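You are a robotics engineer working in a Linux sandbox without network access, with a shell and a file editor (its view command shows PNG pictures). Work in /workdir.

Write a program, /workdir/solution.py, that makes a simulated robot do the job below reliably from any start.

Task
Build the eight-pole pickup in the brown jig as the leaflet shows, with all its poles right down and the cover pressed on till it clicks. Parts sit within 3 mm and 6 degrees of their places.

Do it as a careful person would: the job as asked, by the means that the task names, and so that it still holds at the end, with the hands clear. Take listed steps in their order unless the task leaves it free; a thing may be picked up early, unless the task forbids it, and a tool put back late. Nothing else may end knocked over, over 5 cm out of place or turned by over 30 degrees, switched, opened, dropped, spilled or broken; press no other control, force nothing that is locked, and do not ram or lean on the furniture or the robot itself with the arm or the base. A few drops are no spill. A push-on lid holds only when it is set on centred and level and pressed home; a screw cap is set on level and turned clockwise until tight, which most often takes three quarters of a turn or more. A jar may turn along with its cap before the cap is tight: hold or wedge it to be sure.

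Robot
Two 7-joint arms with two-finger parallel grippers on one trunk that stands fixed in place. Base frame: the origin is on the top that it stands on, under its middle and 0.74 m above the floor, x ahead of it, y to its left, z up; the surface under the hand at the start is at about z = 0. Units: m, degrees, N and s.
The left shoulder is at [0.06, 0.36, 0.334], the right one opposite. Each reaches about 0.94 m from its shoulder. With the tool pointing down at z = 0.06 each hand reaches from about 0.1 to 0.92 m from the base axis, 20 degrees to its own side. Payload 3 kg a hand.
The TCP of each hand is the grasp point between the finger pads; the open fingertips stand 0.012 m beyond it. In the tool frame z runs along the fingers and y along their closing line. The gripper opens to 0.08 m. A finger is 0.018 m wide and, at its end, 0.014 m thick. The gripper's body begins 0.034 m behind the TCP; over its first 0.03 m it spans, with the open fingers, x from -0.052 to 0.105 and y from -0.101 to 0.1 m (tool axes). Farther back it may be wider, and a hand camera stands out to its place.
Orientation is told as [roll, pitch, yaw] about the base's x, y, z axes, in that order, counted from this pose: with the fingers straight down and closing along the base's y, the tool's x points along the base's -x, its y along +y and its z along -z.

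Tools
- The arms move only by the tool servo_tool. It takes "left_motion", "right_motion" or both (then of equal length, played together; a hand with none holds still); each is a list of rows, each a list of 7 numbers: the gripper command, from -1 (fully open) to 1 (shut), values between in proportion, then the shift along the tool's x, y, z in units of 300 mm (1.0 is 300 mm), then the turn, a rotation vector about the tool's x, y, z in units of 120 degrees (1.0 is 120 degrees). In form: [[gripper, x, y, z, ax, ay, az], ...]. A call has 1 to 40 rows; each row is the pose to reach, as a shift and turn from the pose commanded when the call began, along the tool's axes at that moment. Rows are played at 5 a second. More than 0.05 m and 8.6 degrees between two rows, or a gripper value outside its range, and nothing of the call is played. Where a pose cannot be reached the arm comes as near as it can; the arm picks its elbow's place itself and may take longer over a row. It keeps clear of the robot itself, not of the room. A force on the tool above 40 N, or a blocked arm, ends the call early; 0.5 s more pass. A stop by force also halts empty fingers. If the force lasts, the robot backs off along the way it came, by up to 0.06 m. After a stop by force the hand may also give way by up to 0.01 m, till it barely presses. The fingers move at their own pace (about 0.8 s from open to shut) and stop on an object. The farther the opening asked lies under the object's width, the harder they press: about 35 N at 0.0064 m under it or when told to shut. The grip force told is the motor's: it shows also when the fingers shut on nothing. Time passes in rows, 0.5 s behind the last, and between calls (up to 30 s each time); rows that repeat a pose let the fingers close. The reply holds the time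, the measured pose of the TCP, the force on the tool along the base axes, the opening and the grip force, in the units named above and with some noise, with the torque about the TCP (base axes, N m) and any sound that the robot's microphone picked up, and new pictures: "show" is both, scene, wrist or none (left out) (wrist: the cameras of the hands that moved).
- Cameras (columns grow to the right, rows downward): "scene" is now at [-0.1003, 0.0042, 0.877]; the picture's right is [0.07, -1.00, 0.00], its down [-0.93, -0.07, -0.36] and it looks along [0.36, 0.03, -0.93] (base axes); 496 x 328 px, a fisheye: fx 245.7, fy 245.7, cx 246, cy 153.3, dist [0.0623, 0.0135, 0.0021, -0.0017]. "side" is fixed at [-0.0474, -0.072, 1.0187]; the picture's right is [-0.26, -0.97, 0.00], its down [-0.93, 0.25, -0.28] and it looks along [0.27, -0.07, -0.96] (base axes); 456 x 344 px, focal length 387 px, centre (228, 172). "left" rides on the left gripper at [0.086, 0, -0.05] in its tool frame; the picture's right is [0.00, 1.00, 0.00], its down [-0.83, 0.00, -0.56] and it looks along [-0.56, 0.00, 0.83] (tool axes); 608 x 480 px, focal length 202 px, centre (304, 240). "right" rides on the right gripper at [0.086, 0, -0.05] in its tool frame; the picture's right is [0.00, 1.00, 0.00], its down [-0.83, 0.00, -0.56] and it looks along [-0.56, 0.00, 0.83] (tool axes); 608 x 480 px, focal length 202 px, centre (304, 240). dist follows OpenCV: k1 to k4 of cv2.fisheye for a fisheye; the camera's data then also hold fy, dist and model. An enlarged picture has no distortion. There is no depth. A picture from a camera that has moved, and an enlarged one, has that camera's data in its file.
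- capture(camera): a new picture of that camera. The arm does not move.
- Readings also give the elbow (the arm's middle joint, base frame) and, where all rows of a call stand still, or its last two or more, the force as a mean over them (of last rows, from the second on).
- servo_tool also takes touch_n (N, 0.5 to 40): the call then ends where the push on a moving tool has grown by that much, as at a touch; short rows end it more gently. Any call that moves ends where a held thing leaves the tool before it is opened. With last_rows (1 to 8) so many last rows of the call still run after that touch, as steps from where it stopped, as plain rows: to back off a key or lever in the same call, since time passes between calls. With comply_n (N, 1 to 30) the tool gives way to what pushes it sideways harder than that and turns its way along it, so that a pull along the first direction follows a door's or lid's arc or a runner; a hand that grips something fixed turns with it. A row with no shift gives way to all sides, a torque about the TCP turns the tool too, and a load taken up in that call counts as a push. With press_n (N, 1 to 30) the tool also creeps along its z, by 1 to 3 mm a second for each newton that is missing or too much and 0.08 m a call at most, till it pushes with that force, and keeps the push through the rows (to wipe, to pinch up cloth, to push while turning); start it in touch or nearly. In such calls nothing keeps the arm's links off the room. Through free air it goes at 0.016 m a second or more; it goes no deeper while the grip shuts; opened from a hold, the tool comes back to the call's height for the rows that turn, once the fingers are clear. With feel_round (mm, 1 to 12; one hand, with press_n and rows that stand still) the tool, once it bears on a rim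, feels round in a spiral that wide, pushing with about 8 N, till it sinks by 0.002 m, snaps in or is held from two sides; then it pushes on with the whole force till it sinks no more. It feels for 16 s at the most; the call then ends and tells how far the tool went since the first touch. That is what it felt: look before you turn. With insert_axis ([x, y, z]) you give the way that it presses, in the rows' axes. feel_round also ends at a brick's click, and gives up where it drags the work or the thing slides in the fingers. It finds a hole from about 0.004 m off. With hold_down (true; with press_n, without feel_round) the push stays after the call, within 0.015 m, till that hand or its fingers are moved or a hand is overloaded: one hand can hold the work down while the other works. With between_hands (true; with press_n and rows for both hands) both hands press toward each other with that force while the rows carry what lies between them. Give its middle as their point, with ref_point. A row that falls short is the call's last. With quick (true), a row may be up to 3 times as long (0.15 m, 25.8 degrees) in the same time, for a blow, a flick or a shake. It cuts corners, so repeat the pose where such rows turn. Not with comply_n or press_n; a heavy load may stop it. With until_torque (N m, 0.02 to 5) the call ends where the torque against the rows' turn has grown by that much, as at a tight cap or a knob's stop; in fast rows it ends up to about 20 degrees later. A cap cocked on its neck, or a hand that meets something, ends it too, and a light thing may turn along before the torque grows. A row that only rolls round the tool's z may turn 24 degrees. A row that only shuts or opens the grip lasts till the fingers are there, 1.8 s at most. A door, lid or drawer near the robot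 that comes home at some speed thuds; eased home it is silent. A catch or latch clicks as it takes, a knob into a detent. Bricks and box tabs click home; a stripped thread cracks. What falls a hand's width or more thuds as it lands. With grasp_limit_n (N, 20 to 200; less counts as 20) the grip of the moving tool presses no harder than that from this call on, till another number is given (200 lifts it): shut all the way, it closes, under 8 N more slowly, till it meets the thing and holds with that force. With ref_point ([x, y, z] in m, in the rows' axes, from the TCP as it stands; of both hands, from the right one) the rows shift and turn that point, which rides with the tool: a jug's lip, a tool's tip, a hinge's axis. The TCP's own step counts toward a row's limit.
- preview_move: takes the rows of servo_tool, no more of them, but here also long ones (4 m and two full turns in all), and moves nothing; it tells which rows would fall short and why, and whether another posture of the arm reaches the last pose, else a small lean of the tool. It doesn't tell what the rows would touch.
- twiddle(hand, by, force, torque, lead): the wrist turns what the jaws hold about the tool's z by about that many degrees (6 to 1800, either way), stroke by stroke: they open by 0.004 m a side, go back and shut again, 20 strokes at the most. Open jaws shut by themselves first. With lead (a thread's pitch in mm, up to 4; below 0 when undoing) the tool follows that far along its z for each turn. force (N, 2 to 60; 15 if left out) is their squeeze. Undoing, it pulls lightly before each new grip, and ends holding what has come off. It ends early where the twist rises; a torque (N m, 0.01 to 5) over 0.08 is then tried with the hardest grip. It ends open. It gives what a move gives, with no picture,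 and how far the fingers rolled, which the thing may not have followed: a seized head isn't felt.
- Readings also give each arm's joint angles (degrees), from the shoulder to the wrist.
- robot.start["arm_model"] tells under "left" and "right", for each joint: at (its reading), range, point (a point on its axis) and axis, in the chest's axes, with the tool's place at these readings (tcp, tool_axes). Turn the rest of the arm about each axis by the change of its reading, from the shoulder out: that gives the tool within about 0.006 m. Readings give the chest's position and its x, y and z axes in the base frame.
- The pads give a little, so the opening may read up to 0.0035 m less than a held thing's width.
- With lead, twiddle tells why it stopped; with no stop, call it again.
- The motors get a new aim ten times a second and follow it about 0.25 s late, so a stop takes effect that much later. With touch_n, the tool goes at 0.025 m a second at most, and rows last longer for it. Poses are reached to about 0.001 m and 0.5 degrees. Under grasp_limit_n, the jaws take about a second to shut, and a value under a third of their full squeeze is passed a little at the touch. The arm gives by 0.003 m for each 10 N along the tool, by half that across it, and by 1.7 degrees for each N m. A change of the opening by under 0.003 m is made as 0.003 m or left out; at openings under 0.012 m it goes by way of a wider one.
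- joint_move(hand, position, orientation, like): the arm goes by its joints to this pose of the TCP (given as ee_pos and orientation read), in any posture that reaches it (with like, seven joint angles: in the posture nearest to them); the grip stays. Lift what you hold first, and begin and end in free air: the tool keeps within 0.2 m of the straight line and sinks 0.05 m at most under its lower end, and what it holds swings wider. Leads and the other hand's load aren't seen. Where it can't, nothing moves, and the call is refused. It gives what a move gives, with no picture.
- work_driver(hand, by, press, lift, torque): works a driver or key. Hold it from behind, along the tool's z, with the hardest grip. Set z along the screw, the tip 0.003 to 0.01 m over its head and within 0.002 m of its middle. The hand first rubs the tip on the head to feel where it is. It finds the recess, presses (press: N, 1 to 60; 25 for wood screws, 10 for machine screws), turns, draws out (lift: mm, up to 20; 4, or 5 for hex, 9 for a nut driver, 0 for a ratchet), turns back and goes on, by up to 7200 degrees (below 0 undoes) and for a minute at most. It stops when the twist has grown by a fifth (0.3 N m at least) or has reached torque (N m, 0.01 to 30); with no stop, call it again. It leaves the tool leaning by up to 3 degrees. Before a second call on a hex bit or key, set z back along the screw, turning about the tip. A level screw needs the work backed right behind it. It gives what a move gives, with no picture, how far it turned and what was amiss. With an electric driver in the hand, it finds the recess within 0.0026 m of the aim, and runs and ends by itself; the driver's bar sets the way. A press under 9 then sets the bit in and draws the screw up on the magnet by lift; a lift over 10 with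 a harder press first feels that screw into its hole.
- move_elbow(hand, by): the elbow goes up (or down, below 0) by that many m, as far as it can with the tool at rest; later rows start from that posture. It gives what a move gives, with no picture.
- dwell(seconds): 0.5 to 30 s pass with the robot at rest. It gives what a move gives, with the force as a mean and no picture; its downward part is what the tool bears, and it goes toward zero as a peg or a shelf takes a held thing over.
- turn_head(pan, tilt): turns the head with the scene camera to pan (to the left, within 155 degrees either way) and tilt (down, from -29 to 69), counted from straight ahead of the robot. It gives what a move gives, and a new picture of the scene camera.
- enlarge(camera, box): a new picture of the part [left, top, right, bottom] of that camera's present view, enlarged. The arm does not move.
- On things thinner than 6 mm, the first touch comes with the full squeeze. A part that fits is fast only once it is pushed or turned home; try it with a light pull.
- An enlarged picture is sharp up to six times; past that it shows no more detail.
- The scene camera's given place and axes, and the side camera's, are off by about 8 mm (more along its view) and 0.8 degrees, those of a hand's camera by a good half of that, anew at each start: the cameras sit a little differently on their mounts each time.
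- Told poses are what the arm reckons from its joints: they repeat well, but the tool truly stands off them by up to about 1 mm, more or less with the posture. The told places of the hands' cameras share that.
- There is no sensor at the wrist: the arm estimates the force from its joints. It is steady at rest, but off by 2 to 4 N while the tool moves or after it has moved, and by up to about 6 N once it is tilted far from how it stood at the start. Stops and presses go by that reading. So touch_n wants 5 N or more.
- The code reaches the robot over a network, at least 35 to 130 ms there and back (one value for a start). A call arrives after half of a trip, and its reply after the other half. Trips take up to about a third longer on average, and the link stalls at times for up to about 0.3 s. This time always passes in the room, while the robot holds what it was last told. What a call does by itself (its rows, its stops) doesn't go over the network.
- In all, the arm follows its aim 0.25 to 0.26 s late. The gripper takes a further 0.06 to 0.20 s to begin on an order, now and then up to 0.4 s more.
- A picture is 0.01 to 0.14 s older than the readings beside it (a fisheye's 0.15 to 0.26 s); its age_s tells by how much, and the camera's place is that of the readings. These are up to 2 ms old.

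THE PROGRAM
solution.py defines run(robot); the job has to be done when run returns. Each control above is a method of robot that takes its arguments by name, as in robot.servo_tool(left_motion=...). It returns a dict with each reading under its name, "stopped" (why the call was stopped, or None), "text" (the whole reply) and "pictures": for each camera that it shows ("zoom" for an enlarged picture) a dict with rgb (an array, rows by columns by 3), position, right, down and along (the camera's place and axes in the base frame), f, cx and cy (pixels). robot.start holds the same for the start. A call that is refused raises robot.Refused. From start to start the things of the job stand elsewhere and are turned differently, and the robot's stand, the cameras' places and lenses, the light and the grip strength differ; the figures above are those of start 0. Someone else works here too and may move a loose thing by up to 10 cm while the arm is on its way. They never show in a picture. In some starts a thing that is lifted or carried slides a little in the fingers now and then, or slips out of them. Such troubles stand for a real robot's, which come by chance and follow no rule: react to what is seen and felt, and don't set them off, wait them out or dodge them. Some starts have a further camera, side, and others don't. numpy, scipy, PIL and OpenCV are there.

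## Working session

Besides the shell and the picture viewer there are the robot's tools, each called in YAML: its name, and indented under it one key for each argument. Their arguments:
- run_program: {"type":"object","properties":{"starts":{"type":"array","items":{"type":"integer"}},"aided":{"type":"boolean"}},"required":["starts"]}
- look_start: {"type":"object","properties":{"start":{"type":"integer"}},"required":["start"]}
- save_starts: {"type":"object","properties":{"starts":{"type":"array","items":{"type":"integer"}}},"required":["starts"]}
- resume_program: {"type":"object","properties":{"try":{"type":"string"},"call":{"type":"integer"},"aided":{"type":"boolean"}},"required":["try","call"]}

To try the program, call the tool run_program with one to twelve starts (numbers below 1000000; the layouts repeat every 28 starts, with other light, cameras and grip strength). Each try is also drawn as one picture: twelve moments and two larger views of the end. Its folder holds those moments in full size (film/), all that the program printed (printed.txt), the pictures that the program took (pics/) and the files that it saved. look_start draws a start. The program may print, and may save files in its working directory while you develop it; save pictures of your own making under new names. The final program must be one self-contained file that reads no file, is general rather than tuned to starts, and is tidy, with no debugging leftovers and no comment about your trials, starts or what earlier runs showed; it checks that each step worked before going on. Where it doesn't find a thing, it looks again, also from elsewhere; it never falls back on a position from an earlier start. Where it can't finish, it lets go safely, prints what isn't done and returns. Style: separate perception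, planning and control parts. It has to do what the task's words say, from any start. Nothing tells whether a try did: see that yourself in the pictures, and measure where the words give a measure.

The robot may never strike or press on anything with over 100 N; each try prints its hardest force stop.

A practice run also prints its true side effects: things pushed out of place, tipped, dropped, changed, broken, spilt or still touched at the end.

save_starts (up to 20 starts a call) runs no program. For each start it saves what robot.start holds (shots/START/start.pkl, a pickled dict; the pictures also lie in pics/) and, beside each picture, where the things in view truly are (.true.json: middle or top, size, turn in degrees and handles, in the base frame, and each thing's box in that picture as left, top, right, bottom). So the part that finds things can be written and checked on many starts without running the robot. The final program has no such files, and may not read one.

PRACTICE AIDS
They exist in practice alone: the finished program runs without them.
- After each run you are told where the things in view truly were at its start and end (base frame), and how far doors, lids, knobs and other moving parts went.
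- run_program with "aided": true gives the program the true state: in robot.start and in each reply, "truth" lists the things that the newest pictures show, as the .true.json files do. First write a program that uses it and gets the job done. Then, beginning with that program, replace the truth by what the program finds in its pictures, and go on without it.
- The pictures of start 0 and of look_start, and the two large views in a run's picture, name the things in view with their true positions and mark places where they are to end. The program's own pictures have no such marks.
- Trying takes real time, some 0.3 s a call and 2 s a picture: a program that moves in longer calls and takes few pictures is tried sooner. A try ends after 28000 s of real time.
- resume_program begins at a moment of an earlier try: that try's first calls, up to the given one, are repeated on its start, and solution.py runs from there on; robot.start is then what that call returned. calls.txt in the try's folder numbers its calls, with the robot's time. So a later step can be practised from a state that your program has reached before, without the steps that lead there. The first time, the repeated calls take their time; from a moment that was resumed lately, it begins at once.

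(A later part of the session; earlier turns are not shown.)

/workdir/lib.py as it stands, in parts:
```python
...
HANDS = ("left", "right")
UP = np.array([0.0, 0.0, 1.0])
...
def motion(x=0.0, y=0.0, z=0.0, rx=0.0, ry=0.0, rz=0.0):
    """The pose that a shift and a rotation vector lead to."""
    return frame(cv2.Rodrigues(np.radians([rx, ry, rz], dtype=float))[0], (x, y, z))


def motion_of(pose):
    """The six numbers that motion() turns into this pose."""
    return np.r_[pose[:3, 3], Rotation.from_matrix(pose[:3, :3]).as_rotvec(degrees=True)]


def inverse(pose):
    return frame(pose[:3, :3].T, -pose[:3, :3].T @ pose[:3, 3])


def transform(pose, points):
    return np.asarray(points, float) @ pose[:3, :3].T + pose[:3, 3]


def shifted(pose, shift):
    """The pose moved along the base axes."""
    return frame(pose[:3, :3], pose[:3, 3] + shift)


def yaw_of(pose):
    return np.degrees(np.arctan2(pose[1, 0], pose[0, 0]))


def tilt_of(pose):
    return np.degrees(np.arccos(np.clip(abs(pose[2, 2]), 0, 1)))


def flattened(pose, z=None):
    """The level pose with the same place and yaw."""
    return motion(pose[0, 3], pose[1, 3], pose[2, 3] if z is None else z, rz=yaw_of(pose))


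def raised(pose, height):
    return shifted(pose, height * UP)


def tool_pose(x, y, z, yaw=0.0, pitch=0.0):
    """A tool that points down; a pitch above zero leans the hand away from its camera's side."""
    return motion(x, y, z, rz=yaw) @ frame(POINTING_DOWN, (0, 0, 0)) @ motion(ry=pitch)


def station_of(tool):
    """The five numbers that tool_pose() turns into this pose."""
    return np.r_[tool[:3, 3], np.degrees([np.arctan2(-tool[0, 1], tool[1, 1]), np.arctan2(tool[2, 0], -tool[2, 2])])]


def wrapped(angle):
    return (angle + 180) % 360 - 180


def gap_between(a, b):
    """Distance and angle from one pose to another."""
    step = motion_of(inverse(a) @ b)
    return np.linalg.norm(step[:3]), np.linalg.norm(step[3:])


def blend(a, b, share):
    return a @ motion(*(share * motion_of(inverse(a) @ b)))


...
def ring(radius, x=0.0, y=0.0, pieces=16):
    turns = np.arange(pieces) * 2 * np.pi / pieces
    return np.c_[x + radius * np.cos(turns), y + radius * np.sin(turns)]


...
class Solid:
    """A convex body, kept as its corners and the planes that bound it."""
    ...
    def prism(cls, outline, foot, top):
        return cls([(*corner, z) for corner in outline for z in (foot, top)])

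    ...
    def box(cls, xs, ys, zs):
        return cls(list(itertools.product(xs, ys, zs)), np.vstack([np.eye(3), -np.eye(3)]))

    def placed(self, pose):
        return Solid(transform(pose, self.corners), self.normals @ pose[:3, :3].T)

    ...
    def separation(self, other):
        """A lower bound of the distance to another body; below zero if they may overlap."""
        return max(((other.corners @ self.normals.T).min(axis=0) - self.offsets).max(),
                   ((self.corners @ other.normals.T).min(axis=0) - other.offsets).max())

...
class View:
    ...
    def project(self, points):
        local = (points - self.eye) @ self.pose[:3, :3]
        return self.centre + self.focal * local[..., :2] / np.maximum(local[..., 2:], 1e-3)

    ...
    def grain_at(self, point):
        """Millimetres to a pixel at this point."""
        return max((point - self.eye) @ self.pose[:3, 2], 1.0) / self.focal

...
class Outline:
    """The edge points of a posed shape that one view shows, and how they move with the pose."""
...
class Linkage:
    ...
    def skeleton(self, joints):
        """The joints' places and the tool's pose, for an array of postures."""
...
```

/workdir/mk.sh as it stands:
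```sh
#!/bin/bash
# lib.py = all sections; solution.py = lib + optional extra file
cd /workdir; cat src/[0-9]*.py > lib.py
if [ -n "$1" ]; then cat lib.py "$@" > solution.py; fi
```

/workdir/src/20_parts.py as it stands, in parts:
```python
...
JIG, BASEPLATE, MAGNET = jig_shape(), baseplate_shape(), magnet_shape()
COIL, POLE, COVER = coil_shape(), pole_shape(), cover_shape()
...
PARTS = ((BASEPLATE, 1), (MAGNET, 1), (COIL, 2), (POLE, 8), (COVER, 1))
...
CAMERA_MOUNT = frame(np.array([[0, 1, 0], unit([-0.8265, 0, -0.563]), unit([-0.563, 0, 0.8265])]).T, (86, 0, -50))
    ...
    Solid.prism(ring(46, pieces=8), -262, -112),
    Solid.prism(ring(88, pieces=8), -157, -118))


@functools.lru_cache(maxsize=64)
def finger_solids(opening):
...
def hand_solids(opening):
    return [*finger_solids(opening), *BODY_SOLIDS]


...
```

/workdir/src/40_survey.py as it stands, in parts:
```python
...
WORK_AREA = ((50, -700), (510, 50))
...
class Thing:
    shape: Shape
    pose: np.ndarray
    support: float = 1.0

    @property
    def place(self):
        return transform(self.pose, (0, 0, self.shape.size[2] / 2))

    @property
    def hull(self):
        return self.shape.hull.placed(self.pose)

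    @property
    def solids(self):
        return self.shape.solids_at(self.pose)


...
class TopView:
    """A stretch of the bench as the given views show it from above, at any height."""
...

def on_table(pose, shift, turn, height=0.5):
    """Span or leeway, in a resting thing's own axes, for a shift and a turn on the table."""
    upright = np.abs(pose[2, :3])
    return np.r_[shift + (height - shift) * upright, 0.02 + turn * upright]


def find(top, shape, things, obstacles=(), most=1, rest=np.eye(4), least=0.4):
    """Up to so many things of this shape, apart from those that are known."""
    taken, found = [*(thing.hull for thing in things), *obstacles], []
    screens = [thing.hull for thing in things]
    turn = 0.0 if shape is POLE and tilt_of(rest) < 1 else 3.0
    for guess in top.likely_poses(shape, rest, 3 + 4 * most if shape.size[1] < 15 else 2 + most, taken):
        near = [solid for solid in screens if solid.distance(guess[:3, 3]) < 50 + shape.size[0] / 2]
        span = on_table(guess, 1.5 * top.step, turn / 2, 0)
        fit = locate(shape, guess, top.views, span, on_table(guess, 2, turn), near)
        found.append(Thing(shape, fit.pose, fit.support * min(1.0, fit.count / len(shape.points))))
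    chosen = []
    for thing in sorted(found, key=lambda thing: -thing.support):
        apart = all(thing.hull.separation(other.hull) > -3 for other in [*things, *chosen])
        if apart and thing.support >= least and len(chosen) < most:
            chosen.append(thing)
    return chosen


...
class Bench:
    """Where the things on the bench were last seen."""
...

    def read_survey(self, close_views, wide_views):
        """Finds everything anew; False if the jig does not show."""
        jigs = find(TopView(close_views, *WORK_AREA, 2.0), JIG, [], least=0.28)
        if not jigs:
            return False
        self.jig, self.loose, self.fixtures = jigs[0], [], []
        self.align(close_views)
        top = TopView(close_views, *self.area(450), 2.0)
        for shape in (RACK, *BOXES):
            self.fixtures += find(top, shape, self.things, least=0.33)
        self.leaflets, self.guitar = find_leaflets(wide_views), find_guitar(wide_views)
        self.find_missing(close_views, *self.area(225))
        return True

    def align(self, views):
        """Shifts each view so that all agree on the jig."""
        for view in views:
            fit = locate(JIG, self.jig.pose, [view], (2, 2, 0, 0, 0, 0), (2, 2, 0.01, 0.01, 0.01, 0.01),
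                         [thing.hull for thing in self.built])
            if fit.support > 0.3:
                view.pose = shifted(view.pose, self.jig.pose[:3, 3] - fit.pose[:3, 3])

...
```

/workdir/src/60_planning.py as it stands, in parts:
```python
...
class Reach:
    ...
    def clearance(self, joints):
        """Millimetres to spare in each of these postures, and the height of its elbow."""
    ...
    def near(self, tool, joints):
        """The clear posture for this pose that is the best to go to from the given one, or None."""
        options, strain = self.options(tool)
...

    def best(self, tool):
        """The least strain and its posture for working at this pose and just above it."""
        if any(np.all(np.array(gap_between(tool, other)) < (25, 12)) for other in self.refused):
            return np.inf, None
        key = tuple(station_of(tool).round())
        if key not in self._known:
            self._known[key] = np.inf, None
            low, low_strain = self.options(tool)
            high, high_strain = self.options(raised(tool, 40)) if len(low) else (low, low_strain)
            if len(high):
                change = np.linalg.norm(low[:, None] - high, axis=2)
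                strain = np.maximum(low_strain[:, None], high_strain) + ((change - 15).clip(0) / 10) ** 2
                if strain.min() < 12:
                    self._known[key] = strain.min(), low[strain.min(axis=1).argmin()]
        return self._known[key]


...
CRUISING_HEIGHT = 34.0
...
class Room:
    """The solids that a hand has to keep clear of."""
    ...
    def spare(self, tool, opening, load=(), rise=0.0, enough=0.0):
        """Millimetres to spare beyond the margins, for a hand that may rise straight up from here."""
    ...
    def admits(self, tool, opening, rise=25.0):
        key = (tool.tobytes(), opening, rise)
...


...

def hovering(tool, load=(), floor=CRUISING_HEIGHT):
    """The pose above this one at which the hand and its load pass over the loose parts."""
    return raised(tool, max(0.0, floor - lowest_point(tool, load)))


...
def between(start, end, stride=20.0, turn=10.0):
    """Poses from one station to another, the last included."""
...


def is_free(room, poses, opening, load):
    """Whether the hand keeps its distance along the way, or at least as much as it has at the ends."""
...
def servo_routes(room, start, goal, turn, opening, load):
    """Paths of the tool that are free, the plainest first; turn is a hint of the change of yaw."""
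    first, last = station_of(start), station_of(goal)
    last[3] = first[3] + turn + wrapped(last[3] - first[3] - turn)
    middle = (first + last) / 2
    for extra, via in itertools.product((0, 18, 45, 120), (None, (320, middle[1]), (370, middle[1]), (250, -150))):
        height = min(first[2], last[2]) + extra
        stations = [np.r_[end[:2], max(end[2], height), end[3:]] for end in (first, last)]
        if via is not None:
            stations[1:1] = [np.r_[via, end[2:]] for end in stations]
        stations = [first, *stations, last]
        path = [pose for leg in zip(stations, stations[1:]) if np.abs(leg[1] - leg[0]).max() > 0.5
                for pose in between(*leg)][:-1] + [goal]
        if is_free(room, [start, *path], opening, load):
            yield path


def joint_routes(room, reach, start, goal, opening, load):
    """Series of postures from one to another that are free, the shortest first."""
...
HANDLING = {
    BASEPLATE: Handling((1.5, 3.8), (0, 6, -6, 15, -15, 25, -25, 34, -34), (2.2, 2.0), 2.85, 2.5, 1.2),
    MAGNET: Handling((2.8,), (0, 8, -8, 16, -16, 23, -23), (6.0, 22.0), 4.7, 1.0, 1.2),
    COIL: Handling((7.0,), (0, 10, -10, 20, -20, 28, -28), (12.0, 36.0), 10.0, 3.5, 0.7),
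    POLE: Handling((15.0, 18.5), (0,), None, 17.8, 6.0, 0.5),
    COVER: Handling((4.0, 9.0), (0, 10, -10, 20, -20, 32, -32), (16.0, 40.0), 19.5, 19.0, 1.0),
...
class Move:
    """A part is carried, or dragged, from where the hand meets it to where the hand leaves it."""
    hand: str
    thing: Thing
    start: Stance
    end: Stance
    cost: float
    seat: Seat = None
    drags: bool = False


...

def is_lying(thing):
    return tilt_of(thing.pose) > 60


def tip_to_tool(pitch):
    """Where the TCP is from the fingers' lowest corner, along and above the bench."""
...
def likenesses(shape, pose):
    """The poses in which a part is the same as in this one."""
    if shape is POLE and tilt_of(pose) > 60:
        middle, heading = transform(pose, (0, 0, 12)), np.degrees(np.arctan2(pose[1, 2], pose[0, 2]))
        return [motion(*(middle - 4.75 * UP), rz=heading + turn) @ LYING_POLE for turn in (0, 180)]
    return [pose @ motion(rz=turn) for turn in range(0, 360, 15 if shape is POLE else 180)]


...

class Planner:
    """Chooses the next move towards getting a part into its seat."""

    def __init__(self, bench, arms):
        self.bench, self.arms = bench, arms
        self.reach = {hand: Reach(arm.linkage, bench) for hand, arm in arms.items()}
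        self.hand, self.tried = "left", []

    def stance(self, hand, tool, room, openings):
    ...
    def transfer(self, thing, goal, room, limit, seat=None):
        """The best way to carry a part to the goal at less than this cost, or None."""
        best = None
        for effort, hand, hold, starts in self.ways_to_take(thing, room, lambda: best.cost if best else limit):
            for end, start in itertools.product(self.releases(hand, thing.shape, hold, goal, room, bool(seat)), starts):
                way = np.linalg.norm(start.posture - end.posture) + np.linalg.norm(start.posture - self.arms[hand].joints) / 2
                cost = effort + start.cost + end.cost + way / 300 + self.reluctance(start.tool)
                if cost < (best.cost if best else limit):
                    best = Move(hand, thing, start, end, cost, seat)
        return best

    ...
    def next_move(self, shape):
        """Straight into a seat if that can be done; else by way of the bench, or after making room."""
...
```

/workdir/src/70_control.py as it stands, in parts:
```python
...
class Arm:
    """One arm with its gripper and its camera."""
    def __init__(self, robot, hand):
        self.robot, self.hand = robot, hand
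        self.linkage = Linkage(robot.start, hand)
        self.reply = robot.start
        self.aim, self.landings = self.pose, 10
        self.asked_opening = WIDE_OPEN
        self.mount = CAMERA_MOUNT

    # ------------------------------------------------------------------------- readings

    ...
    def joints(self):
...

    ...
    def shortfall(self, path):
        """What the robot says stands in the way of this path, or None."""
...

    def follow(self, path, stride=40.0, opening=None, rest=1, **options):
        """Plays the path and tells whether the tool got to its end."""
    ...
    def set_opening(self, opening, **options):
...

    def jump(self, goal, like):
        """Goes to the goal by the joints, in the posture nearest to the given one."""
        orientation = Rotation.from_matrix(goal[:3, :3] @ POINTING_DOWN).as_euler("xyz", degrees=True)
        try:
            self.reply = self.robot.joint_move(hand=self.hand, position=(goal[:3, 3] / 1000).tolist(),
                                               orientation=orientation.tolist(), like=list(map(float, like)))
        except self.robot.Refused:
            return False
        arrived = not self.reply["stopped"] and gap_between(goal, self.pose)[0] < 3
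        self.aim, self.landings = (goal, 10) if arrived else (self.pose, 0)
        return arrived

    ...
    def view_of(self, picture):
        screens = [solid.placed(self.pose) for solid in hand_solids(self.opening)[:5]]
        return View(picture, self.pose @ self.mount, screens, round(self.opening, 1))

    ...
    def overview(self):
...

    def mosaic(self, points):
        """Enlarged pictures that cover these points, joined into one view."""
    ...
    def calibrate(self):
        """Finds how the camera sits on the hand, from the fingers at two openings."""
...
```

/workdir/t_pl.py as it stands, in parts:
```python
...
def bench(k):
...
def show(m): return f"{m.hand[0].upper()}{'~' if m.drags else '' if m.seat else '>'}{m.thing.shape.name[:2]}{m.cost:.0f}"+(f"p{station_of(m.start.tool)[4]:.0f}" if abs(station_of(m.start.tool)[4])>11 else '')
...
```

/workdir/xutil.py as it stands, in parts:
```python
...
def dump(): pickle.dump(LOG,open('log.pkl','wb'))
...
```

```bash
cd /workdir; cat > src/45_inspection.py <<'EOF'


# ----------------------------------------------------------------------------- close looks

def bounds_of(thing, margin=6.0):
    (x, y), z = thing.shape.size[:2] / 2 + margin, thing.shape.size[2]
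    return transform(thing.pose, Solid.box((-x, x), (-y, y), (-margin / 2, z + margin / 2)).corners)


def along_sight(pose, point, view, height):
    """The pose moved along the line of sight to one of its points, till that point has the given height.

    One picture tells a direction much better than a distance, and heights on the bench are known.
    """
    point = transform(pose, point)
    ray = point - view.eye
    return shifted(pose, ray * (height - point[2]) / ray[2])


def share_seen(thing, view, screens):
    return len(Outline(view, thing.shape, thing.pose, screens).points) / len(thing.shape.points)


def sighting(thing, view, screens, shift=4.0, turn=3.0, focus=None):
    """The fit of a resting thing near its last place; it is most exact at the focus."""
    turn = 0.0 if thing.shape is POLE and not is_lying(thing.pose) else turn
    depth = 0.2 if thing.shape is POLE else 1.0
    fit = locate(thing.shape, thing.pose, [view], on_table(thing.pose, shift, turn, 0),
                 on_table(thing.pose, shift, turn, depth), screens)
    focus = thing.place if focus is None else focus
    fit.pose = along_sight(fit.pose, transform(inverse(thing.pose), focus), view, focus[2])
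    return fit


class Grip:
    """A part in the fingers: its pose in the tool frame, taken while it still rests on the bench."""

    def __init__(self, thing, tool, hold, view, screens):
        self.thing = thing
        thing.pose = tool @ inverse(hold)
        fit = self.fit(thing.pose, view, screens, (2.5, 0.6, 2.5, 0, 0, 0), 0.3)
        self.support, self.seen = fit.support, inverse(tool) @ fit.pose
        self.pose = inverse(tool) @ along_sight(fit.pose, (0, 0, 0), view, thing.pose[2, 3])

    def fit(self, guess, view, screens, span, swing):
        return locate(self.thing.shape, guess, [view], span, (1.5, 0.4, 1.5, 0.2, swing, 0.2), screens)

    def follow_slide(self, tool, view, screens):
        """Takes account of how the part has moved in the fingers; False if it does not show."""
        fit = self.fit(tool @ self.seen, view, screens, (6, 0, 6, 0, 9, 0), 4.0)
        slide = inverse(tool) @ fit.pose @ inverse(self.seen)
        corners = transform(self.seen, self.thing.shape.hull.corners)
        pixels = [view.project(transform(pose, corners)) for pose in (tool, tool @ slide)]
        if fit.support > 0.3 and np.abs(pixels[1] - pixels[0]).max() * view.grain_at(tool[:3, 3]) > 0.45:
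            self.seen, self.pose = slide @ self.seen, slide @ self.pose
        self.thing.pose = tool @ self.pose
        return fit.support > 0.3

    @property
    def load(self):
        return [self.thing.shape.hull.placed(self.pose)]


def seated_fit(thing, view, screens):
    """The fit of a part that has been let go at its seat, however it has come to rest."""
    if thing.shape is POLE:
        return locate(POLE, thing.pose, [view], (0, 0, 8, 0, 0, 0), (0.5, 0.5, 6, 0.5, 0.5, 0.01), screens)
    swings = np.degrees(3 / thing.shape.size[1::-1].clip(30))
    return locate(thing.shape, thing.pose, [view], (3, 2, 0, swings[0], 1.6 * swings[1], 2), (3, 3, 2, 5, 5, 3), screens)
EOF
cat > src/75_pilot.py <<'EOF'


class Setback(Exception):
    """A step has not worked, and the job has to be planned anew."""


class Lost(Setback):
    """A thing is not where it was thought to be, and has to be looked for."""


HIGH_UP = 330.0
READY = {"left": tool_pose(280, -100, HIGH_UP), "right": tool_pose(350, -500, HIGH_UP, 0, 15)}
PARKED = {"left": tool_pose(450, 450, 420), "right": tool_pose(300, -820, 420, -45)}


class Pilot:
    """Takes the hands from place to place; one works while the other is parked."""

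    def __init__(self, arms, reach, bench):
        self.arms, self.reach, self.bench = arms, reach, bench
        self.working = None

    def engage(self, hand):
        """The arm of this hand, with the other one out of its way."""
        if hand != self.working:
            for arm in self.arms.values():
                self.rise(arm)
            other = HANDS[hand == "left"]
            self.working = None
            self.hop(self.arms[other], PARKED[other])
            self.hop(self.arms[hand], READY[hand])
            self.working = hand
        return self.arms[hand]

    def hop(self, arm, goal):
        """Goes from one pose above everything on the bench to another."""
        if not (arm.jump(goal, self.reach[arm.hand].best(goal)[1]) or arm.follow([goal])):
            raise Setback(f"the {arm.hand} arm does not get to its place over the bench")

    def rise(self, arm):
        if arm.pose[2, 3] < HIGH_UP - 10 and self.bench.jig:
            self.travel(arm, READY[arm.hand], self.reach[arm.hand].best(READY[arm.hand])[1])
        elif arm.pose[2, 3] < HIGH_UP + 20 and not self.bench.jig:
            arm.follow([raised(arm.aim, HIGH_UP + 30 - arm.aim[2, 3])], rest=0)

    def lift(self, arm, load=()):
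        """Goes straight up to where the hand passes over the work."""
        return arm.follow([hovering(arm.aim, self.bench, load)], stride=12)

    def travel(self, arm, goal, posture, onward=(), load=()):
        """Goes to the goal, in a posture from which the onward poses are in reach."""
        room, reach = Room(self.bench), self.reach[arm.hand]
        opening = arm.opening if load else max(arm.opening, arm.asked_opening)
        turn = reach.turn_to(goal, arm.joints)
        for path in itertools.islice(servo_routes(room, arm.aim, goal, turn, opening, load), 3):
            if not arm.shortfall([*path, *onward]):
                return self.arrive(arm, arm.follow(path))
        posture = reach.near(goal, posture)
        routes = joint_routes(room, reach, arm.joints, posture, opening, load) if posture is not None else ()
        for route in itertools.islice(routes, 1):
            self.arrive(arm, all(arm.jump(reach.linkage.skeleton(joints)[1][0], joints) for joints in route))
            if not arm.shortfall([goal, *onward]):
                return self.arrive(arm, arm.follow([goal]))
        reach.refused.append([goal, *onward][-1])
        raise Setback(f"the {arm.hand} arm finds no way to {goal[:3, 3].round()}")

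    @staticmethod
    def arrive(arm, arrived):
        if not arrived:
            raise Lost(f"the {arm.hand} arm was stopped on its way: {arm.reply['stopped']}")
EOF
cat > src/80_task.py <<'EOF'


# =============================================================================
# The task
# =============================================================================

LOOKOUTS = {"right": ((380, -560, HIGH_UP, 0, 26), (300, -380, HIGH_UP, 0, 18)),
            "left": ((370, -220, HIGH_UP, 0, 26), (250, -40, HIGH_UP, 0, 12))}
LOOKOUT_SHIFTS = ((0, 0, 0, 0, 0), (25, -70, 0, 0, 0), (0, 70, 0, 0, 0))
SURVEYED = [(x, y, 0) for x in (50, 500) for y in (-660, 40)]
MOST_SETBACKS = 30


class Job:
    """Puts the parts in one by one, in the leaflet's order."""

    def __init__(self, robot):
        self.bench = Bench()
        self.arms = {hand: Arm(robot, hand) for hand in HANDS}
        self.planner = Planner(self.bench, self.arms)
        self.pilot = Pilot(self.arms, self.planner.reach, self.bench)
        self.grip, self.surveys = None, 0

    def build(self):
        """Works till all is done or nothing more helps."""
        must_look, setbacks, moves = True, 0, 0
        while self.left_to_do() and setbacks < MOST_SETBACKS and moves < 100:
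            shape, moves = self.left_to_do()[0], moves + 1
            try:
                if must_look or not any(thing.shape is shape for thing in self.bench.loose):
                    self.survey()
                must_look = False
                self.advance(shape)
            except Setback as setback:
                print(f"Setback: {setback}.")
                must_look, setbacks = must_look or isinstance(setback, Lost), setbacks + 1

    def left_to_do(self):
        built = [thing.shape for thing in self.bench.built]
        return [shape for shape, count in PARTS for _ in range(count - built.count(shape))]

    def survey(self):
        """Looks over the whole bench with both hands, each time from other places."""
        shift, self.surveys = LOOKOUT_SHIFTS[self.surveys % len(LOOKOUT_SHIFTS)], self.surveys + 1
        close, wide = [], []
        for hand, stations in LOOKOUTS.items():
            arm = self.pilot.engage(hand)
            self.pilot.rise(arm)
            for station in stations:
                self.pilot.hop(arm, tool_pose(*np.add(station, shift)))
                arm.calibrated = arm.calibrated or arm.calibrate()
                if arm.calibrated:
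                    wide.append(arm.overview())
                    close.append(arm.mosaic(SURVEYED))
        if not close or not self.bench.read_survey(close, wide):
            raise Lost("the jig does not show")

    def advance(self, shape):
        """Makes one move towards getting a part of this kind into its seat."""
        move = self.planner.next_move(shape)
        if move is None:
            raise Lost(f"no {shape.name} is found where it can be taken")
        arm = self.pilot.engage(move.hand)
        self.planner.hand = move.hand
        self.approach(arm, move)
        if move.drags:
            return self.drag(arm, move)
        try:
            self.take(arm, move)
            self.carry(arm, move)
            if move.seat:
                self.insert(arm, move)
            else:
                self.set_down(arm, move.end.tool @ inverse(move.hold), move.end.opening)
        except Setback:
            self.empty_hand(arm, move)
            raise

    # ------------------------------------------------------------------------- looking closely

    def look_at(self, arm, thing, shift=4.0, turn=3.0, focus=None, view=None):
        """Finds a thing again near its last place; False if it is in view and not there."""
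        view = view or arm.look_at(bounds_of(thing, shift + 3))
        screens = self.bench.screens(thing) + ([self.grip.thing.hull] if self.grip else [])
        if share_seen(thing, view, screens) < 0.15:
            return True
        fit = sighting(thing, view, screens, shift, turn, focus)
        if fit.support > 0.3:
            self.bench.move(thing, fit.pose)
        return fit.support > 0.3

    def look_at_seat(self, arm, seat, part):
        """Finds the jig and then what the part goes onto; gives the close view of both."""
        mouth = seat.pose[:3, 3] + HANDLING[seat.shape].mouth * UP
        if not self.look_at(arm, self.bench.jig, focus=mouth):
            raise Lost("the jig is not where it was")
        view = arm.look_at(np.vstack([bounds_of(part), bounds_of(Thing(seat.shape, seat.pose), 10.0)]))
        mouth = seat.pose[:3, 3] + HANDLING[seat.shape].mouth * UP
        if seat.mate is not self.bench.jig:
            self.look_at(arm, seat.mate, 1.5, 1.5, mouth, view)
        return view

    # ------------------------------------------------------------------------- taking and setting down

    def approach(self, arm, move):
        """Hovers over the part and fits the grasp to what shows from there."""
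        thing, start = move.thing, move.start
        self.planner.tried.append(start.tool)
        arm.asked_opening = start.opening
        self.pilot.travel(arm, hovering(start.tool, self.bench), start.posture, [start.tool])
        thing.pose = start.tool @ inverse(move.hold)
        for other in [thing, *self.bench.near_hand(start.tool, start.opening, thing)]:
            if not self.look_at(arm, other):
                raise Lost(f"the {other.shape.name} is not where it was")
        start.tool = thing.pose @ move.hold
        if Room(self.bench, [thing]).spare(start.tool, start.opening, rise=25.0) < -0.6:
            raise Setback(f"there is less room round the {thing.shape.name} than it seemed")

    def take(self, arm, move):
        thing, tool = move.thing, move.start.tool
        arm.align(hovering(tool, self.bench, floor=transform(thing.pose, thing.shape.hull.corners)[:, 2].max() + 4), 0.7)
        if arm.lower(tool, 8.0) > 1.5:
            raise Lost(f"the fingers meet something beside the {thing.shape.name}")
        arm.set_opening(0.0, rest=5)
        if abs(arm.opening - thing.shape.size[1] + 1) > 2.5:
            raise Lost(f"the fingers do not shut on the {thing.shape.name}")
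        self.bench.loose.remove(thing)
        hold = raised(move.hold, 0.0)
        resting = thing.pose[2, 3]
        guess = arm.pose @ inverse(hold)
        hold = inverse(raised(guess, resting - guess[2, 3])) @ arm.pose
        self.grip = Grip(thing, arm.pose, hold, arm.look_at(bounds_of(thing)), self.bench.screens(thing))

    def check_grip(self, arm):
        if abs(arm.opening - self.grip.thing.shape.size[1] + 1) > 3.5:
            name, self.grip = self.grip.thing.shape.name, None
            raise Lost(f"the {name} has slipped out of the fingers")

    def carry(self, arm, move):
        self.pilot.lift(arm, self.grip.load)
        self.check_grip(arm)
        tool = move.end.tool @ inverse(move.hold) @ inverse(self.grip.pose)
        onward = raised(tool, HANDLING[move.thing.shape].mouth - HANDLING[move.thing.shape].entry if move.seat else 0)
        self.pilot.travel(arm, hovering(tool, self.bench, self.grip.load), move.end.posture, [onward], self.grip.load)
        self.check_grip(arm)
        self.grip.thing.pose = arm.pose @ self.grip.pose

    def set_down(self, arm, goal, opening):
        thing = self.grip.thing
        self.grip.follow_slide(arm.pose, arm.look_at(bounds_of(thing, 10.0)), self.bench.screens(thing))
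        arm.lower(raised(goal @ inverse(self.grip.pose), -2.0))
        self.check_grip(arm)
        self.let_go(arm, opening)
        thing.pose = flattened(goal, 0.0)
        self.bench.loose.append(thing)

    def let_go(self, arm, opening):
        self.grip = None
        arm.set_opening(opening, rest=4)
        self.pilot.lift(arm)

    def empty_hand(self, arm, move):
        """After a setback: a part that is still held goes back to where it came from."""
        if self.grip:
            self.check_grip(arm)
            self.pilot.lift(arm, self.grip.load)
            goal = move.start.tool @ inverse(move.hold)
            tool = goal @ inverse(self.grip.pose)
            self.pilot.travel(arm, hovering(tool, self.bench, self.grip.load), move.start.posture, [tool], self.grip.load)
            self.grip.thing.pose = arm.pose @ self.grip.pose
            self.set_down(arm, goal, move.start.opening)
        else:
            self.let_go(arm, move.start.opening)

    def drag(self, arm, move):
        """Draws a part along the bench under the fingertips."""
        thing = move.thing
        goal = move.end.tool @ inverse(move.hold)
        arm.lower(raised(move.start.tool, -3.0))
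        arm.press(8.0, [raised(move.end.tool, arm.aim[2, 3] - move.end.tool[2, 3])])
        self.pilot.lift(arm)
        distance, angle = gap_between(thing.pose, goal)
        start = thing.pose
        for share in (0.8, 0.25):
            thing.pose = blend(start, goal, share)
            if self.look_at(arm, thing, 5 + 0.3 * distance, 5 + 0.3 * angle):
                return
        raise Lost(f"the {thing.shape.name} has not followed the fingers")

    # ------------------------------------------------------------------------- building

    def insert(self, arm, move):
        """Sets the held part into its seat, lets go and checks that it sits right down."""
        seat, grip, handling = move.seat, self.grip, HANDLING[move.seat.shape]
        thing, turn = grip.thing, motion(rz=yaw_of(inverse(seat.pose) @ move.end.tool @ inverse(move.hold)))
        for _ in range(3):
            view = self.look_at_seat(arm, seat, thing)
            if not grip.follow_slide(arm.pose, view, self.bench.screens(thing)):
                raise Setback(f"the {thing.shape.name} does not show in the fingers")
            tool = seat.pose @ turn @ inverse(grip.pose)
            lift, opening = lowest_release(Room(self.bench), thing.shape, tool)
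            if lift is None:
                raise Setback(f"the {thing.shape.name} is held so that it cannot be set in")
            arm.align(raised(tool, handling.mouth + 2.5), 0.4, thing.shape.size[0] / 2)
            entered = self.enter(arm, thing.shape, tool, lift)
            self.check_grip(arm)
            if entered:
                break
            self.pilot.lift(arm, grip.load)
            self.check_grip(arm)
            thing.pose = arm.pose @ grip.pose
        else:
            raise Setback(f"the {thing.shape.name} does not go in")
        clicked = thing.shape is not COVER or self.press_home(arm)
        self.let_go(arm, opening)
        thing.pose = seat.pose @ turn
        if not (self.sits(arm, seat, thing) and clicked):
            raise Lost(f"the {thing.shape.name} does not sit right")
        thing.mate = seat.mate
        self.bench.built.append(thing)

    def enter(self, arm, shape, tool, lift):
        """Lowers the part into its seat, feeling round for it if it comes down on the rim."""
        low_enough = lift + min(2.8 if shape is COVER else 1.5, (HANDLING[shape].mouth - lift) / 2 + 0.4)
        arm.lower(raised(tool, lift if shape is POLE else lift - 1.5))
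        if arm.pose[2, 3] - tool[2, 3] > low_enough:
            arm.press(10.0, feel_round=3)
        return arm.pose[2, 3] - tool[2, 3] <= low_enough

    @staticmethod
    def press_home(arm):
        """Presses harder and harder until the click is heard."""
        for force in (20.0, 26.0, 30.0):
            arm.press(force)
            if arm.reply.get("heard") == "snap":
                return True
        return False

    def sits(self, arm, seat, thing):
        turn = inverse(seat.pose) @ thing.pose
        view = self.look_at_seat(arm, seat, thing)
        thing.pose = seat.pose @ turn
        fit = seated_fit(thing, view, self.bench.screens(thing))
        pose = along_sight(fit.pose, (0, 0, thing.shape.size[2]), view, thing.pose[2, 3] + thing.shape.size[2])
        off = np.linalg.norm(pose[:2, 3] - thing.pose[:2, 3])
        self.verdict = fit.support, off, motion_of(inverse(thing.pose) @ fit.pose)
        sits = fit.support > 0.3 and off < 1.4 * HANDLING[thing.shape].play + 0.8 and tilt_of(pose) < 2
        thing.pose = flattened(pose, thing.pose[2, 3]) if sits else fit.pose
        return sits

    def finish(self):
        """Takes the hands clear and tells what is left undone."""
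        for arm in self.arms.values():
            self.pilot.rise(arm)
        left = self.left_to_do()
        print("Not put in: " + ", ".join(shape.name for shape in left) if left else "The pickup is built.")


def run(robot):
    job = Job(robot)
    job.build()
    job.finish()
EOF
python - <<'EOF'
p='src/40_survey.py'; s=open(p).read()
s=s.replace("""    support: float = 1.0

    @property
    def place""","""    support: float = 1.0
    mate: "Thing" = None

    @property
    def place""")
s=s.replace("""        found.append(Thing(shape, fit.pose, fit.support * min(1.0, fit.count / len(shape.points))))""",
"""        found.append(Thing(shape, raised(fit.pose, guess[2, 3] - fit.pose[2, 3]),
                           fit.support * min(1.0, fit.count / len(shape.points))))""")
s=s.replace("""def on_table(pose""","""def is_lying(pose):
    return tilt_of(pose) > 60


def on_table(pose""")
s=s.replace("turn = 0.0 if shape is POLE and tilt_of(rest) < 1 else 3.0","turn = 0.0 if shape is POLE and not is_lying(rest) else 3.0")
old=s[s.index("    def read_survey"):s.index("        self.align(close_views)")]
new='''    def screens(self, thing):
        """The solids near a thing that may hide it."""
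        hull = thing.hull
        others = [other for other in self.things if other is not thing and other.hull.separation(hull) < 45]
        return [solid for other in others for solid in other.solids]

    def near_hand(self, tool, opening, thing):
        """The other things that the hand comes close to."""
        solids = [solid.placed(tool) for solid in hand_solids(opening)]
        return [other for other in (self.jig, *self.loose, *self.fixtures)
                if other is not thing and min(solid.separation(other.hull) for solid in solids) < 5]

    def move(self, thing, pose):
        """Gives a thing a new pose; what is built on it goes along."""
        change, thing.pose = pose @ inverse(thing.pose), pose
        for other in self.built:
            if other.mate is thing:
                self.move(other, change @ other.pose)

    def find_jig(self, views):
        if self.jig and locate(JIG, self.jig.pose, views, (2, 2, 0, 0, 0, 0), None, self.screens(self.jig)).support > 0.25:
            return True
        for jig in find(TopView(views, *WORK_AREA, 2.0), JIG, [], least=0.28):
            self.jig = self.jig or jig
            self.move(self.jig, min((jig.pose, jig.pose @ motion(rz=180)), key=lambda pose: gap_between(pose, self.jig.pose)[1]))
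            return True
        return False

    def read_survey(self, close_views, wide_views):
        """Finds everything anew; False if the jig does not show."""
        if not self.find_jig(close_views):
            return False
        self.loose, self.fixtures = [], []
'''
s=s.replace(old,new)
open(p,'w').write(s)

p='src/60_planning.py'; s=open(p).read()
s=s.replace("""def is_lying(thing):
    return tilt_of(thing.pose) > 60


""","")
s=s.replace("is_lying(thing):","is_lying(thing.pose):").replace("if shape is POLE and tilt_of(pose) > 60:","if shape is POLE and is_lying(pose):")
s=s.replace('''    def best(self, tool):''','''    def turn_to(self, tool, joints):
        """The change of yaw on the plainest way from this posture to the pose."""
        goal = self.near(tool, joints)
        poses = self.linkage.skeleton(np.linspace(joints, joints if goal is None else goal, 20))[1]
        return wrapped(np.diff([station_of(pose)[3] for pose in poses])).sum()

    def best(self, tool):''')
s=s.replace('''def hovering(tool, load=(), floor=CRUISING_HEIGHT):
    """The pose above this one at which the hand and its load pass over the loose parts."""
''','''def hovering(tool, bench, load=(), floor=None):
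    """The pose above this one at which the hand and its load pass over the parts, loose or built."""
    floor = floor or max([CRUISING_HEIGHT, *(thing.hull.high[2] + 9 for thing in bench.built)])
''')
s=s.replace('''        path = [pose for leg in zip(stations, stations[1:]) if np.abs(leg[1] - leg[0]).max() > 0.5
                for pose in between(*leg)][:-1] + [goal]
        if is_free(room, [start, *path], opening, load):
            yield path
''','''        legs = [leg for leg in zip(stations, stations[1:]) if np.abs(leg[1] - leg[0]).max() > 0.5]
        if is_free(room, [start, *(pose for leg in legs for pose in between(*leg)), goal], opening, load):
            paths = [between(*leg, 150, 40) for leg in legs]
            yield [pose for path in paths for pose in [*path, path[-1]]][:-2] + [goal]
''')
s=s.replace('''    thing: Thing
    start: Stance''','''    thing: Thing
    hold: np.ndarray
    start: Stance''')
s=s.replace("Move(hand, thing, start, end,","Move(hand, thing, hold, start, end,")
s=s.replace('''class Planner:''','''def lowest_release(room, shape, tool):
    """The least lift over this pose at which the fingers have room to open, and their opening."""
    handling = HANDLING[shape]
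    for lift in np.arange(0, handling.mouth - handling.entry + 1.1, 0.5):
        for opening in shape.size[1] + np.array([7.0, 4.5]):
            if room.admits(raised(tool, lift), opening):
                return lift, opening
    return None, None


class Planner:''')
open(p,'w').write(s)

p='src/70_control.py'; s=open(p).read()
s=s.replace("self.mount = CAMERA_MOUNT\n\n","self.mount, self.calibrated = CAMERA_MOUNT, False\n\n")
s=s.replace('''    def jump(self, goal, like):''','''    def align(self, goal, tolerance, radius=0.0):
        """Comes down onto the goal until points so far from the tool are within the tolerance of their places."""
        for _ in range(5):
            self.follow([raised(goal, 4), goal], stride=8)
            error = np.linalg.norm(self.pose[:2, 3] - goal[:2, 3])
            if np.hypot(error, radius * np.radians(motion_of(self.pose @ inverse(goal))[5])) < tolerance:
                return

    def lower(self, goal, touch=6.0):
        """Goes down to the goal or to a touch that a second try confirms; gives the height that is left."""
        for _ in range(4):
            before = self.pose[2, 3]
            if self.follow([goal], stride=4, touch_n=touch) or self.pose[2, 3] - goal[2, 3] < 3 or before - self.pose[2, 3] < 1.5:
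                break
        return self.pose[2, 3] - goal[2, 3]

    def press(self, force, path=(), **options):
        """Presses straight down, standing still or along a path."""
        self.follow(path or [self.aim], stride=3, rest=2 if path else 8, press_n=force,
                    insert_axis=(-self.aim[2, :3]).tolist(), **options)

    def jump(self, goal, like):''')
s=s.replace('''        screens = [solid.placed(self.pose) for solid in hand_solids(self.opening)[:5]]
''','''        screens = [*(solid.placed(self.pose) for solid in hand_solids(self.opening)[:5]), *ARM_COLUMNS]
''')
open(p,'w').write(s)
p='src/20_parts.py'; s=open(p).read()
s=s.replace('''@functools.lru_cache(maxsize=64)''','''ARM_COLUMNS = [Solid.prism(ring(88, 60, y), 0, 340) for y in (-360, 360)]


@functools.lru_cache(maxsize=64)''').replace("pieces=8), -157, -118))\n\n\nARM_COL","pieces=8), -157, -118))\n\nARM_COL")
open(p,'w').write(s)
EOF
cat > dev.py <<'EOF'


# ---- development logging
import pickle, time, traceback, sys
np.set_printoptions(suppress=True,precision=2,linewidth=220)
LOG=[]; TXT=[]; CALLS=[0]
def say(*a): TXT.append(f'[{CALLS[0]}] '+' '.join(map(str,a)))
def desc(T): return f"({T[0,3]:.2f},{T[1,3]:.2f},{T[2,3]:.2f}) yaw {yaw_of(T):.2f} tilt {motion_of(inverse(flattened(T))@T)[3:5]}"
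def wrap(obj,name,after):
    f=getattr(obj,name)
    def g(*a,**k):
        r=f(*a,**k); after(r,*a,**k); return r
    setattr(obj,name,g)
def _follow(r,a,path,stride=40,opening=None,rest=1,**o):
    e=a.pose[:3,3]-path[-1][:3,3]; o.pop('insert_axis',0)
    ex={k:v for k,v in a.reply.items() if k not in ('stopped','text','clock','pictures','chest position','chest axes','head pan, tilt','truth') and not k.startswith(('left_','right_')) and 'joints allow' not in k and 'stopped' not in k}
    say(f"   {a.hand[0]} follow t={a.reply['clock']:.0f} {station_of(a.pose).round(1)} err {e} F {a.force.round(1)} w {a.opening:.1f} {o or ''} {'' if r else 'NO'} {(a.reply['stopped'] or '')[:110]} {ex or ''}")
wrap(Arm,'follow',_follow)
wrap(Arm,'jump',lambda r,a,g,like: say(f"   {a.hand[0]} jump t={a.reply['clock']:.0f} {station_of(g).round()} {r} q {a.joints.round()} dq {np.abs(a.joints-like).max():.0f} w {a.opening:.1f} {(a.reply['stopped'] or '')[:110]}"))
wrap(Arm,'shortfall',lambda r,a,p: r and say('   SHORT',len(p),station_of(p[-1]).round(),r[:200]))
wrap(Arm,'calibrate',lambda r,a: say('cal',a.hand,r,motion_of(a.mount@inverse(CAMERA_MOUNT))))
wrap(Pilot,'travel',lambda r,p,a,g,post,*x,**k: say('   arrived q',a.joints.round(),'planned',post.round(),'clear',p.reach[a.hand].clearance(a.joints)[0].round()))
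wrap(Planner,'next_move',lambda m,p,s: say('MOVE',s.name,m and (m.hand,m.thing.shape.name,'drag' if m.drags else 'seat' if m.seat else 'relay',round(float(m.cost),1),str(station_of(m.start.tool).round()),m.start.opening,str(station_of(m.end.tool).round()))))
def _survey(r,b,close,wide):
    say('SURVEY',r,r and desc(b.jig.pose),[(t.shape.name,*t.place.round().tolist(),round(t.support,2)) for t in b.loose+b.fixtures+b.leaflets])
    LOG.append(dict(tag='survey',call=CALLS[0],close=[pack(v) for v in close],wide=[pack(v) for v in wide],jig=r and b.jig.pose,built=[(t.shape.name,t.pose) for t in b.built],loose=[(t.shape.name,t.pose) for t in b.loose]))
wrap(Bench,'read_survey',_survey)
def pack(v): return dict(png=cv2.imencode('.jpg',v.rgb,[1,97])[1],f=v.focal,c=v.centre,pose=v.pose,opening=v.opening,screens=[s.corners for s in v.screens])
_locate=locate
def locate(shape,guess,views,span,leeway=None,screens=()):
    f=_locate(shape,guess,views,span,leeway,screens); who=sys._getframe(1).f_code.co_name
    if who in ('sighting','fit','seated_fit'):
        say(f'  {who} {shape.name} sup {f.support:.2f} n {f.count} moved {motion_of(inverse(guess)@f.pose)} f {views[0].focal:.0f}')
        LOG.append(dict(tag=who,call=CALLS[0],shape=shape.name,guess=guess,views=[pack(v) for v in views],span=span,leeway=leeway,screens=[s.corners for s in screens],fit=f.pose,support=f.support))
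    return f
wrap(Job,'sits',lambda r,j,a,s,t: say('SITS',t.shape.name,r,j.verdict,'rel',motion_of(inverse(s.pose)@t.pose)[:3]))
wrap(Job,'enter',lambda r,j,a,s,tool,lift: say('ENTER',s.name,r,'lift',lift,'off',a.pose[:3,3]-tool[:3,3]))
_print=print
def print(*a): say('!!',*a); _print(f'[{CALLS[0]}]',*a)
_run=run
def run(robot):
    t0=time.time()
    for n in ('servo_tool','joint_move','capture','enlarge','preview_move','dwell','move_elbow'):
        wrap(robot,n,lambda r,*a,**k: (CALLS.__setitem__(0,CALLS[0]+1), r.get('heard') and say('HEARD',r['heard'])))
    try: _run(robot)
    except Exception: print(traceback.format_exc()[-900:])
    finally:
        _print('real',round(time.time()-t0),'calls',CALLS[0]); open('trace.txt','w').write('\n'.join(TXT)+'\n'); pickle.dump(LOG,open('log.pkl','wb'))
EOF
./mk.sh dev.py; python -c "import solution"; sed -i 's/Move(hand, thing, start/Move(hand, thing, hold, start/' t_pl.py; OMP_NUM_THREADS=1 python t_pl.py 0 4
```

```text
0 Lba2 Lma1 Lco1 Lco1 Lpo0 Lpo0 Lpo0 Lpo0 Lpo1 Lpo0 Lpo0 Lpo2p20 Lco0 9s
4 Lba0 Lma5 Lco1 L~co3 Lco1 Lpo0 Lpo0 Lpo0 Lpo0 Lpo0 Lpo0 Lpo1 Lpo0 Lco0 9s
```

run_program:
  starts: [0,4]

```text
start 0: the program ran to its end; ended at 113 s after 110 calls; force stops 0; side effects: none; picture: runs/012_start0/film.png
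truly, at the start (base frame, m): brass baseplate middle [0.246, -0.26, 0.009], turned 130.0 degrees; flat ceramic magnet middle [0.143, -0.117, 0.003], turned -122.0 degrees; wound copper coil middle [0.225, -0.043, 0.006], turned 2.0 degrees; wound copper coil middle [0.111, -0.219, 0.006], turned 71.0 degrees; steel pole piece middle [0.341, -0.415, 0.012], turned -29.0 degrees; steel pole piece middle [0.435, -0.035, 0.012], turned -109.0 degrees; steel pole piece middle [0.454, -0.104, 0.012], turned 95.0 degrees; steel pole piece middle [0.281, -0.369, 0.012], turned 123.0 degrees; steel pole piece middle [0.346, -0.313, 0.012], turned 35.0 degrees; steel pole piece middle [0.389, -0.189, 0.012], turned -40.0 degrees; cream pickup cover middle [0.34, -0.066, 0.008], turned -6.0 degrees; boxed tuner set middle [0.3, -0.575, 0.017], turned -90.0 degrees; pickup leaflet middle [0.581, -0.15, 0.133], turned -90.0 degrees; carton leaflet middle [0.504, -0.72, 0.133], turned -90.0 degrees; boxed knob set middle [0.3, -0.7, 0.015], turned -90.0 degrees; boxed pickup middle [0.225, -0.46, 0.018], turned 0.0 degrees
truly, at the end (base frame, m): brass baseplate middle [0.325, -0.196, 0.023], turned 90.0 degrees; flat ceramic magnet middle [0.326, -0.195, 0.021], turned -90.0 degrees; wound copper coil middle [0.225, -0.043, 0.006], turned 2.0 degrees; wound copper coil middle [0.111, -0.219, 0.006], turned 71.0 degrees; steel pole piece middle [0.341, -0.415, 0.012], turned -29.0 degrees; steel pole piece middle [0.435, -0.035, 0.012], turned -109.0 degrees; steel pole piece middle [0.454, -0.104, 0.012], turned 95.0 degrees; steel pole piece middle [0.281, -0.369, 0.012], turned 123.0 degrees; steel pole piece middle [0.236, -0.106, 0.012], turned -135.0 degrees; steel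 pole piece middle [0.346, -0.313, 0.012], turned 35.0 degrees; steel pole piece middle [0.167, -0.177, 0.012], turned 176.0 degrees; steel pole piece middle [0.389, -0.189, 0.012], turned -40.0 degrees; cream pickup cover middle [0.34, -0.066, 0.008], turned -6.0 degrees; pickup leaflet middle [0.581, -0.15, 0.133], turned -90.0 degrees; carton leaflet middle [0.504, -0.72, 0.133], turned -90.0 degrees; boxed bridge middle [0.3, -0.82, 0.014], turned -90.0 degrees
truly, parts that move: brown shipping carton left top flap turns from 90 (shut) to 0 (open) degrees: 0 at the start, 0 to 0 on the way, 0 at the end; brown shipping carton back top flap turns from 90 (shut) to 0 (open) degrees: 0 at the start, 0 to 0 on the way, 0 at the end
[88] Setback: the magnet does not sit right.
[110] ent call last):
  File "solution.py", line 2008, in run
    try: _run(robot)
         ~~~~^^^^^^^
  File "solution.py", line 1962, in run
    job.build()
    ~~~~~~~~~^^
  File "solution.py", line 1732, in build
    self.survey()
    ~~~~~~~~~~~^^
  File "solution.py", line 1751, in survey
    self.pilot.hop(arm, tool_pose(*np.add(station, shift)))
    ~~~~~~~~~~~~~~^^^^^^^^^^^^^^^^^^^^^^^^^^^^^^^^^^^^^^^^^
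  File "solution.py", line 1668, in hop
    if not (arm.jump(goal, self.reach[arm.hand].best(goal)[1]) or arm.follow([goal])):
            ~~~~~~~~^^^^^^^^^^^^^^^^^^^^^^^^^^^^^^^^^^^^^^^^^^
  File "solution.py", line 1975, in g
    r=f(*a,**k); after(r,*a,**k); return r
  File "solution.py", line 1572, in jump
    orientation=orientation.tolist(), like=list(map(float, like)))
                                                ~~~^^^^^^^^^^^^^
TypeError: 'NoneType' object is not iterable

real 187 calls 110

start 4: the program ran to its end; ended at 198 s after 168 calls; force stops 0; side effects: none; picture: runs/012_start4/film.png
truly, at the start (base frame, m): brass baseplate middle [0.242, -0.058, 0.009], turned 90.0 degrees; flat ceramic magnet middle [0.107, -0.237, 0.003], turned 37.0 degrees; wound copper coil middle [0.082, -0.135, 0.006], turned 75.0 degrees; wound copper coil middle [0.447, -0.131, 0.006], turned -87.0 degrees; steel pole piece middle [0.164, -0.098, 0.012], turned 34.0 degrees; steel pole piece middle [0.403, -0.36, 0.012], turned 23.0 degrees; steel pole piece middle [0.307, -0.34, 0.012], turned 38.0 degrees; steel pole piece middle [0.379, -0.225, 0.012], turned 154.0 degrees; steel pole piece middle [0.245, -0.273, 0.012], turned 132.0 degrees; steel pole piece middle [0.216, -0.161, 0.012], turned 177.0 degrees; steel pole piece middle [0.244, -0.211, 0.012], turned 175.0 degrees; steel pole piece middle [0.366, -0.288, 0.012], turned -95.0 degrees; cream pickup cover middle [0.357, -0.063, 0.008], turned 115.0 degrees; pickup leaflet middle [0.585, -0.16, 0.133], turned -90.0 degrees; boxed pickup middle [0.225, -0.46, 0.018], turned 0.0 degrees; boxed tuner set middle [0.3, -0.575, 0.017], turned -90.0 degrees
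truly, at the end (base frame, m): brass baseplate middle [0.324, -0.195, 0.023], turned 90.0 degrees; flat ceramic magnet middle [0.325, -0.195, 0.019], turned 90.0 degrees; wound copper coil middle [0.312, -0.195, 0.028], turned 90.0 degrees; wound copper coil middle [0.336, -0.196, 0.028], turned 90.0 degrees; steel pole piece middle [0.164, -0.098, 0.012], turned 34.0 degrees; steel pole piece middle [0.403, -0.36, 0.012], turned 23.0 degrees; steel pole piece middle [0.307, -0.34, 0.012], turned 38.0 degrees; steel pole piece middle [0.379, -0.225, 0.012], turned 154.0 degrees; steel pole piece middle [0.245, -0.273, 0.012], turned 132.0 degrees; steel pole piece middle [0.216, -0.161, 0.012], turned 177.0 degrees; steel pole piece middle [0.244, -0.211, 0.012], turned 175.0 degrees; steel pole piece middle [0.366, -0.288, 0.012], turned -95.0 degrees; cream pickup cover middle [0.357, -0.063, 0.008], turned 115.0 degrees; pickup leaflet middle [0.585, -0.16, 0.133], turned -90.0 degrees; carton leaflet middle [0.504, -0.72, 0.133], turned -90.0 degrees; boxed bridge middle [0.3, -0.82, 0.014], turned -90.0 degrees
truly, parts that move: brown shipping carton back top flap turns from 90 (shut) to 0 (open) degrees: 0 at the start, 0 to 0 on the way, 0 at the end; brown shipping carton left wall turns from 90 (shut) to 0 (open) degrees: 2 at the start, 2 to 2 on the way, 2 at the end; brown shipping carton left top flap turns from 90 (shut) to 0 (open) degrees: 0 at the start, 0 to 0 on the way, 0 at the end
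[146] Setback: the coil does not sit right.
[168] ent call last):
  File "solution.py", line 2008, in run
    try: _run(robot)
         ~~~~^^^^^^^
  File "solution.py", line 1962, in run
    job.build()
    ~~~~~~~~~^^
  File "solution.py", line 1732, in build
    self.survey()
    ~~~~~~~~~~~^^
  File "solution.py", line 1751, in survey
    self.pilot.hop(arm, tool_pose(*np.add(station, shift)))
    ~~~~~~~~~~~~~~^^^^^^^^^^^^^^^^^^^^^^^^^^^^^^^^^^^^^^^^^
  File "solution.py", line 1668, in hop
    if not (arm.jump(goal, self.reach[arm.hand].best(goal)[1]) or arm.follow([goal])):
            ~~~~~~~~^^^^^^^^^^^^^^^^^^^^^^^^^^^^^^^^^^^^^^^^^^
  File "solution.py", line 1975, in g
    r=f(*a,**k); after(r,*a,**k); return r
  File "solution.py", line 1572, in jump
    orientation=orientation.tolist(), like=list(map(float, like)))
                                                ~~~^^^^^^^^^^^^^
TypeError: 'NoneType' object is not iterable

real 304 calls 168
```

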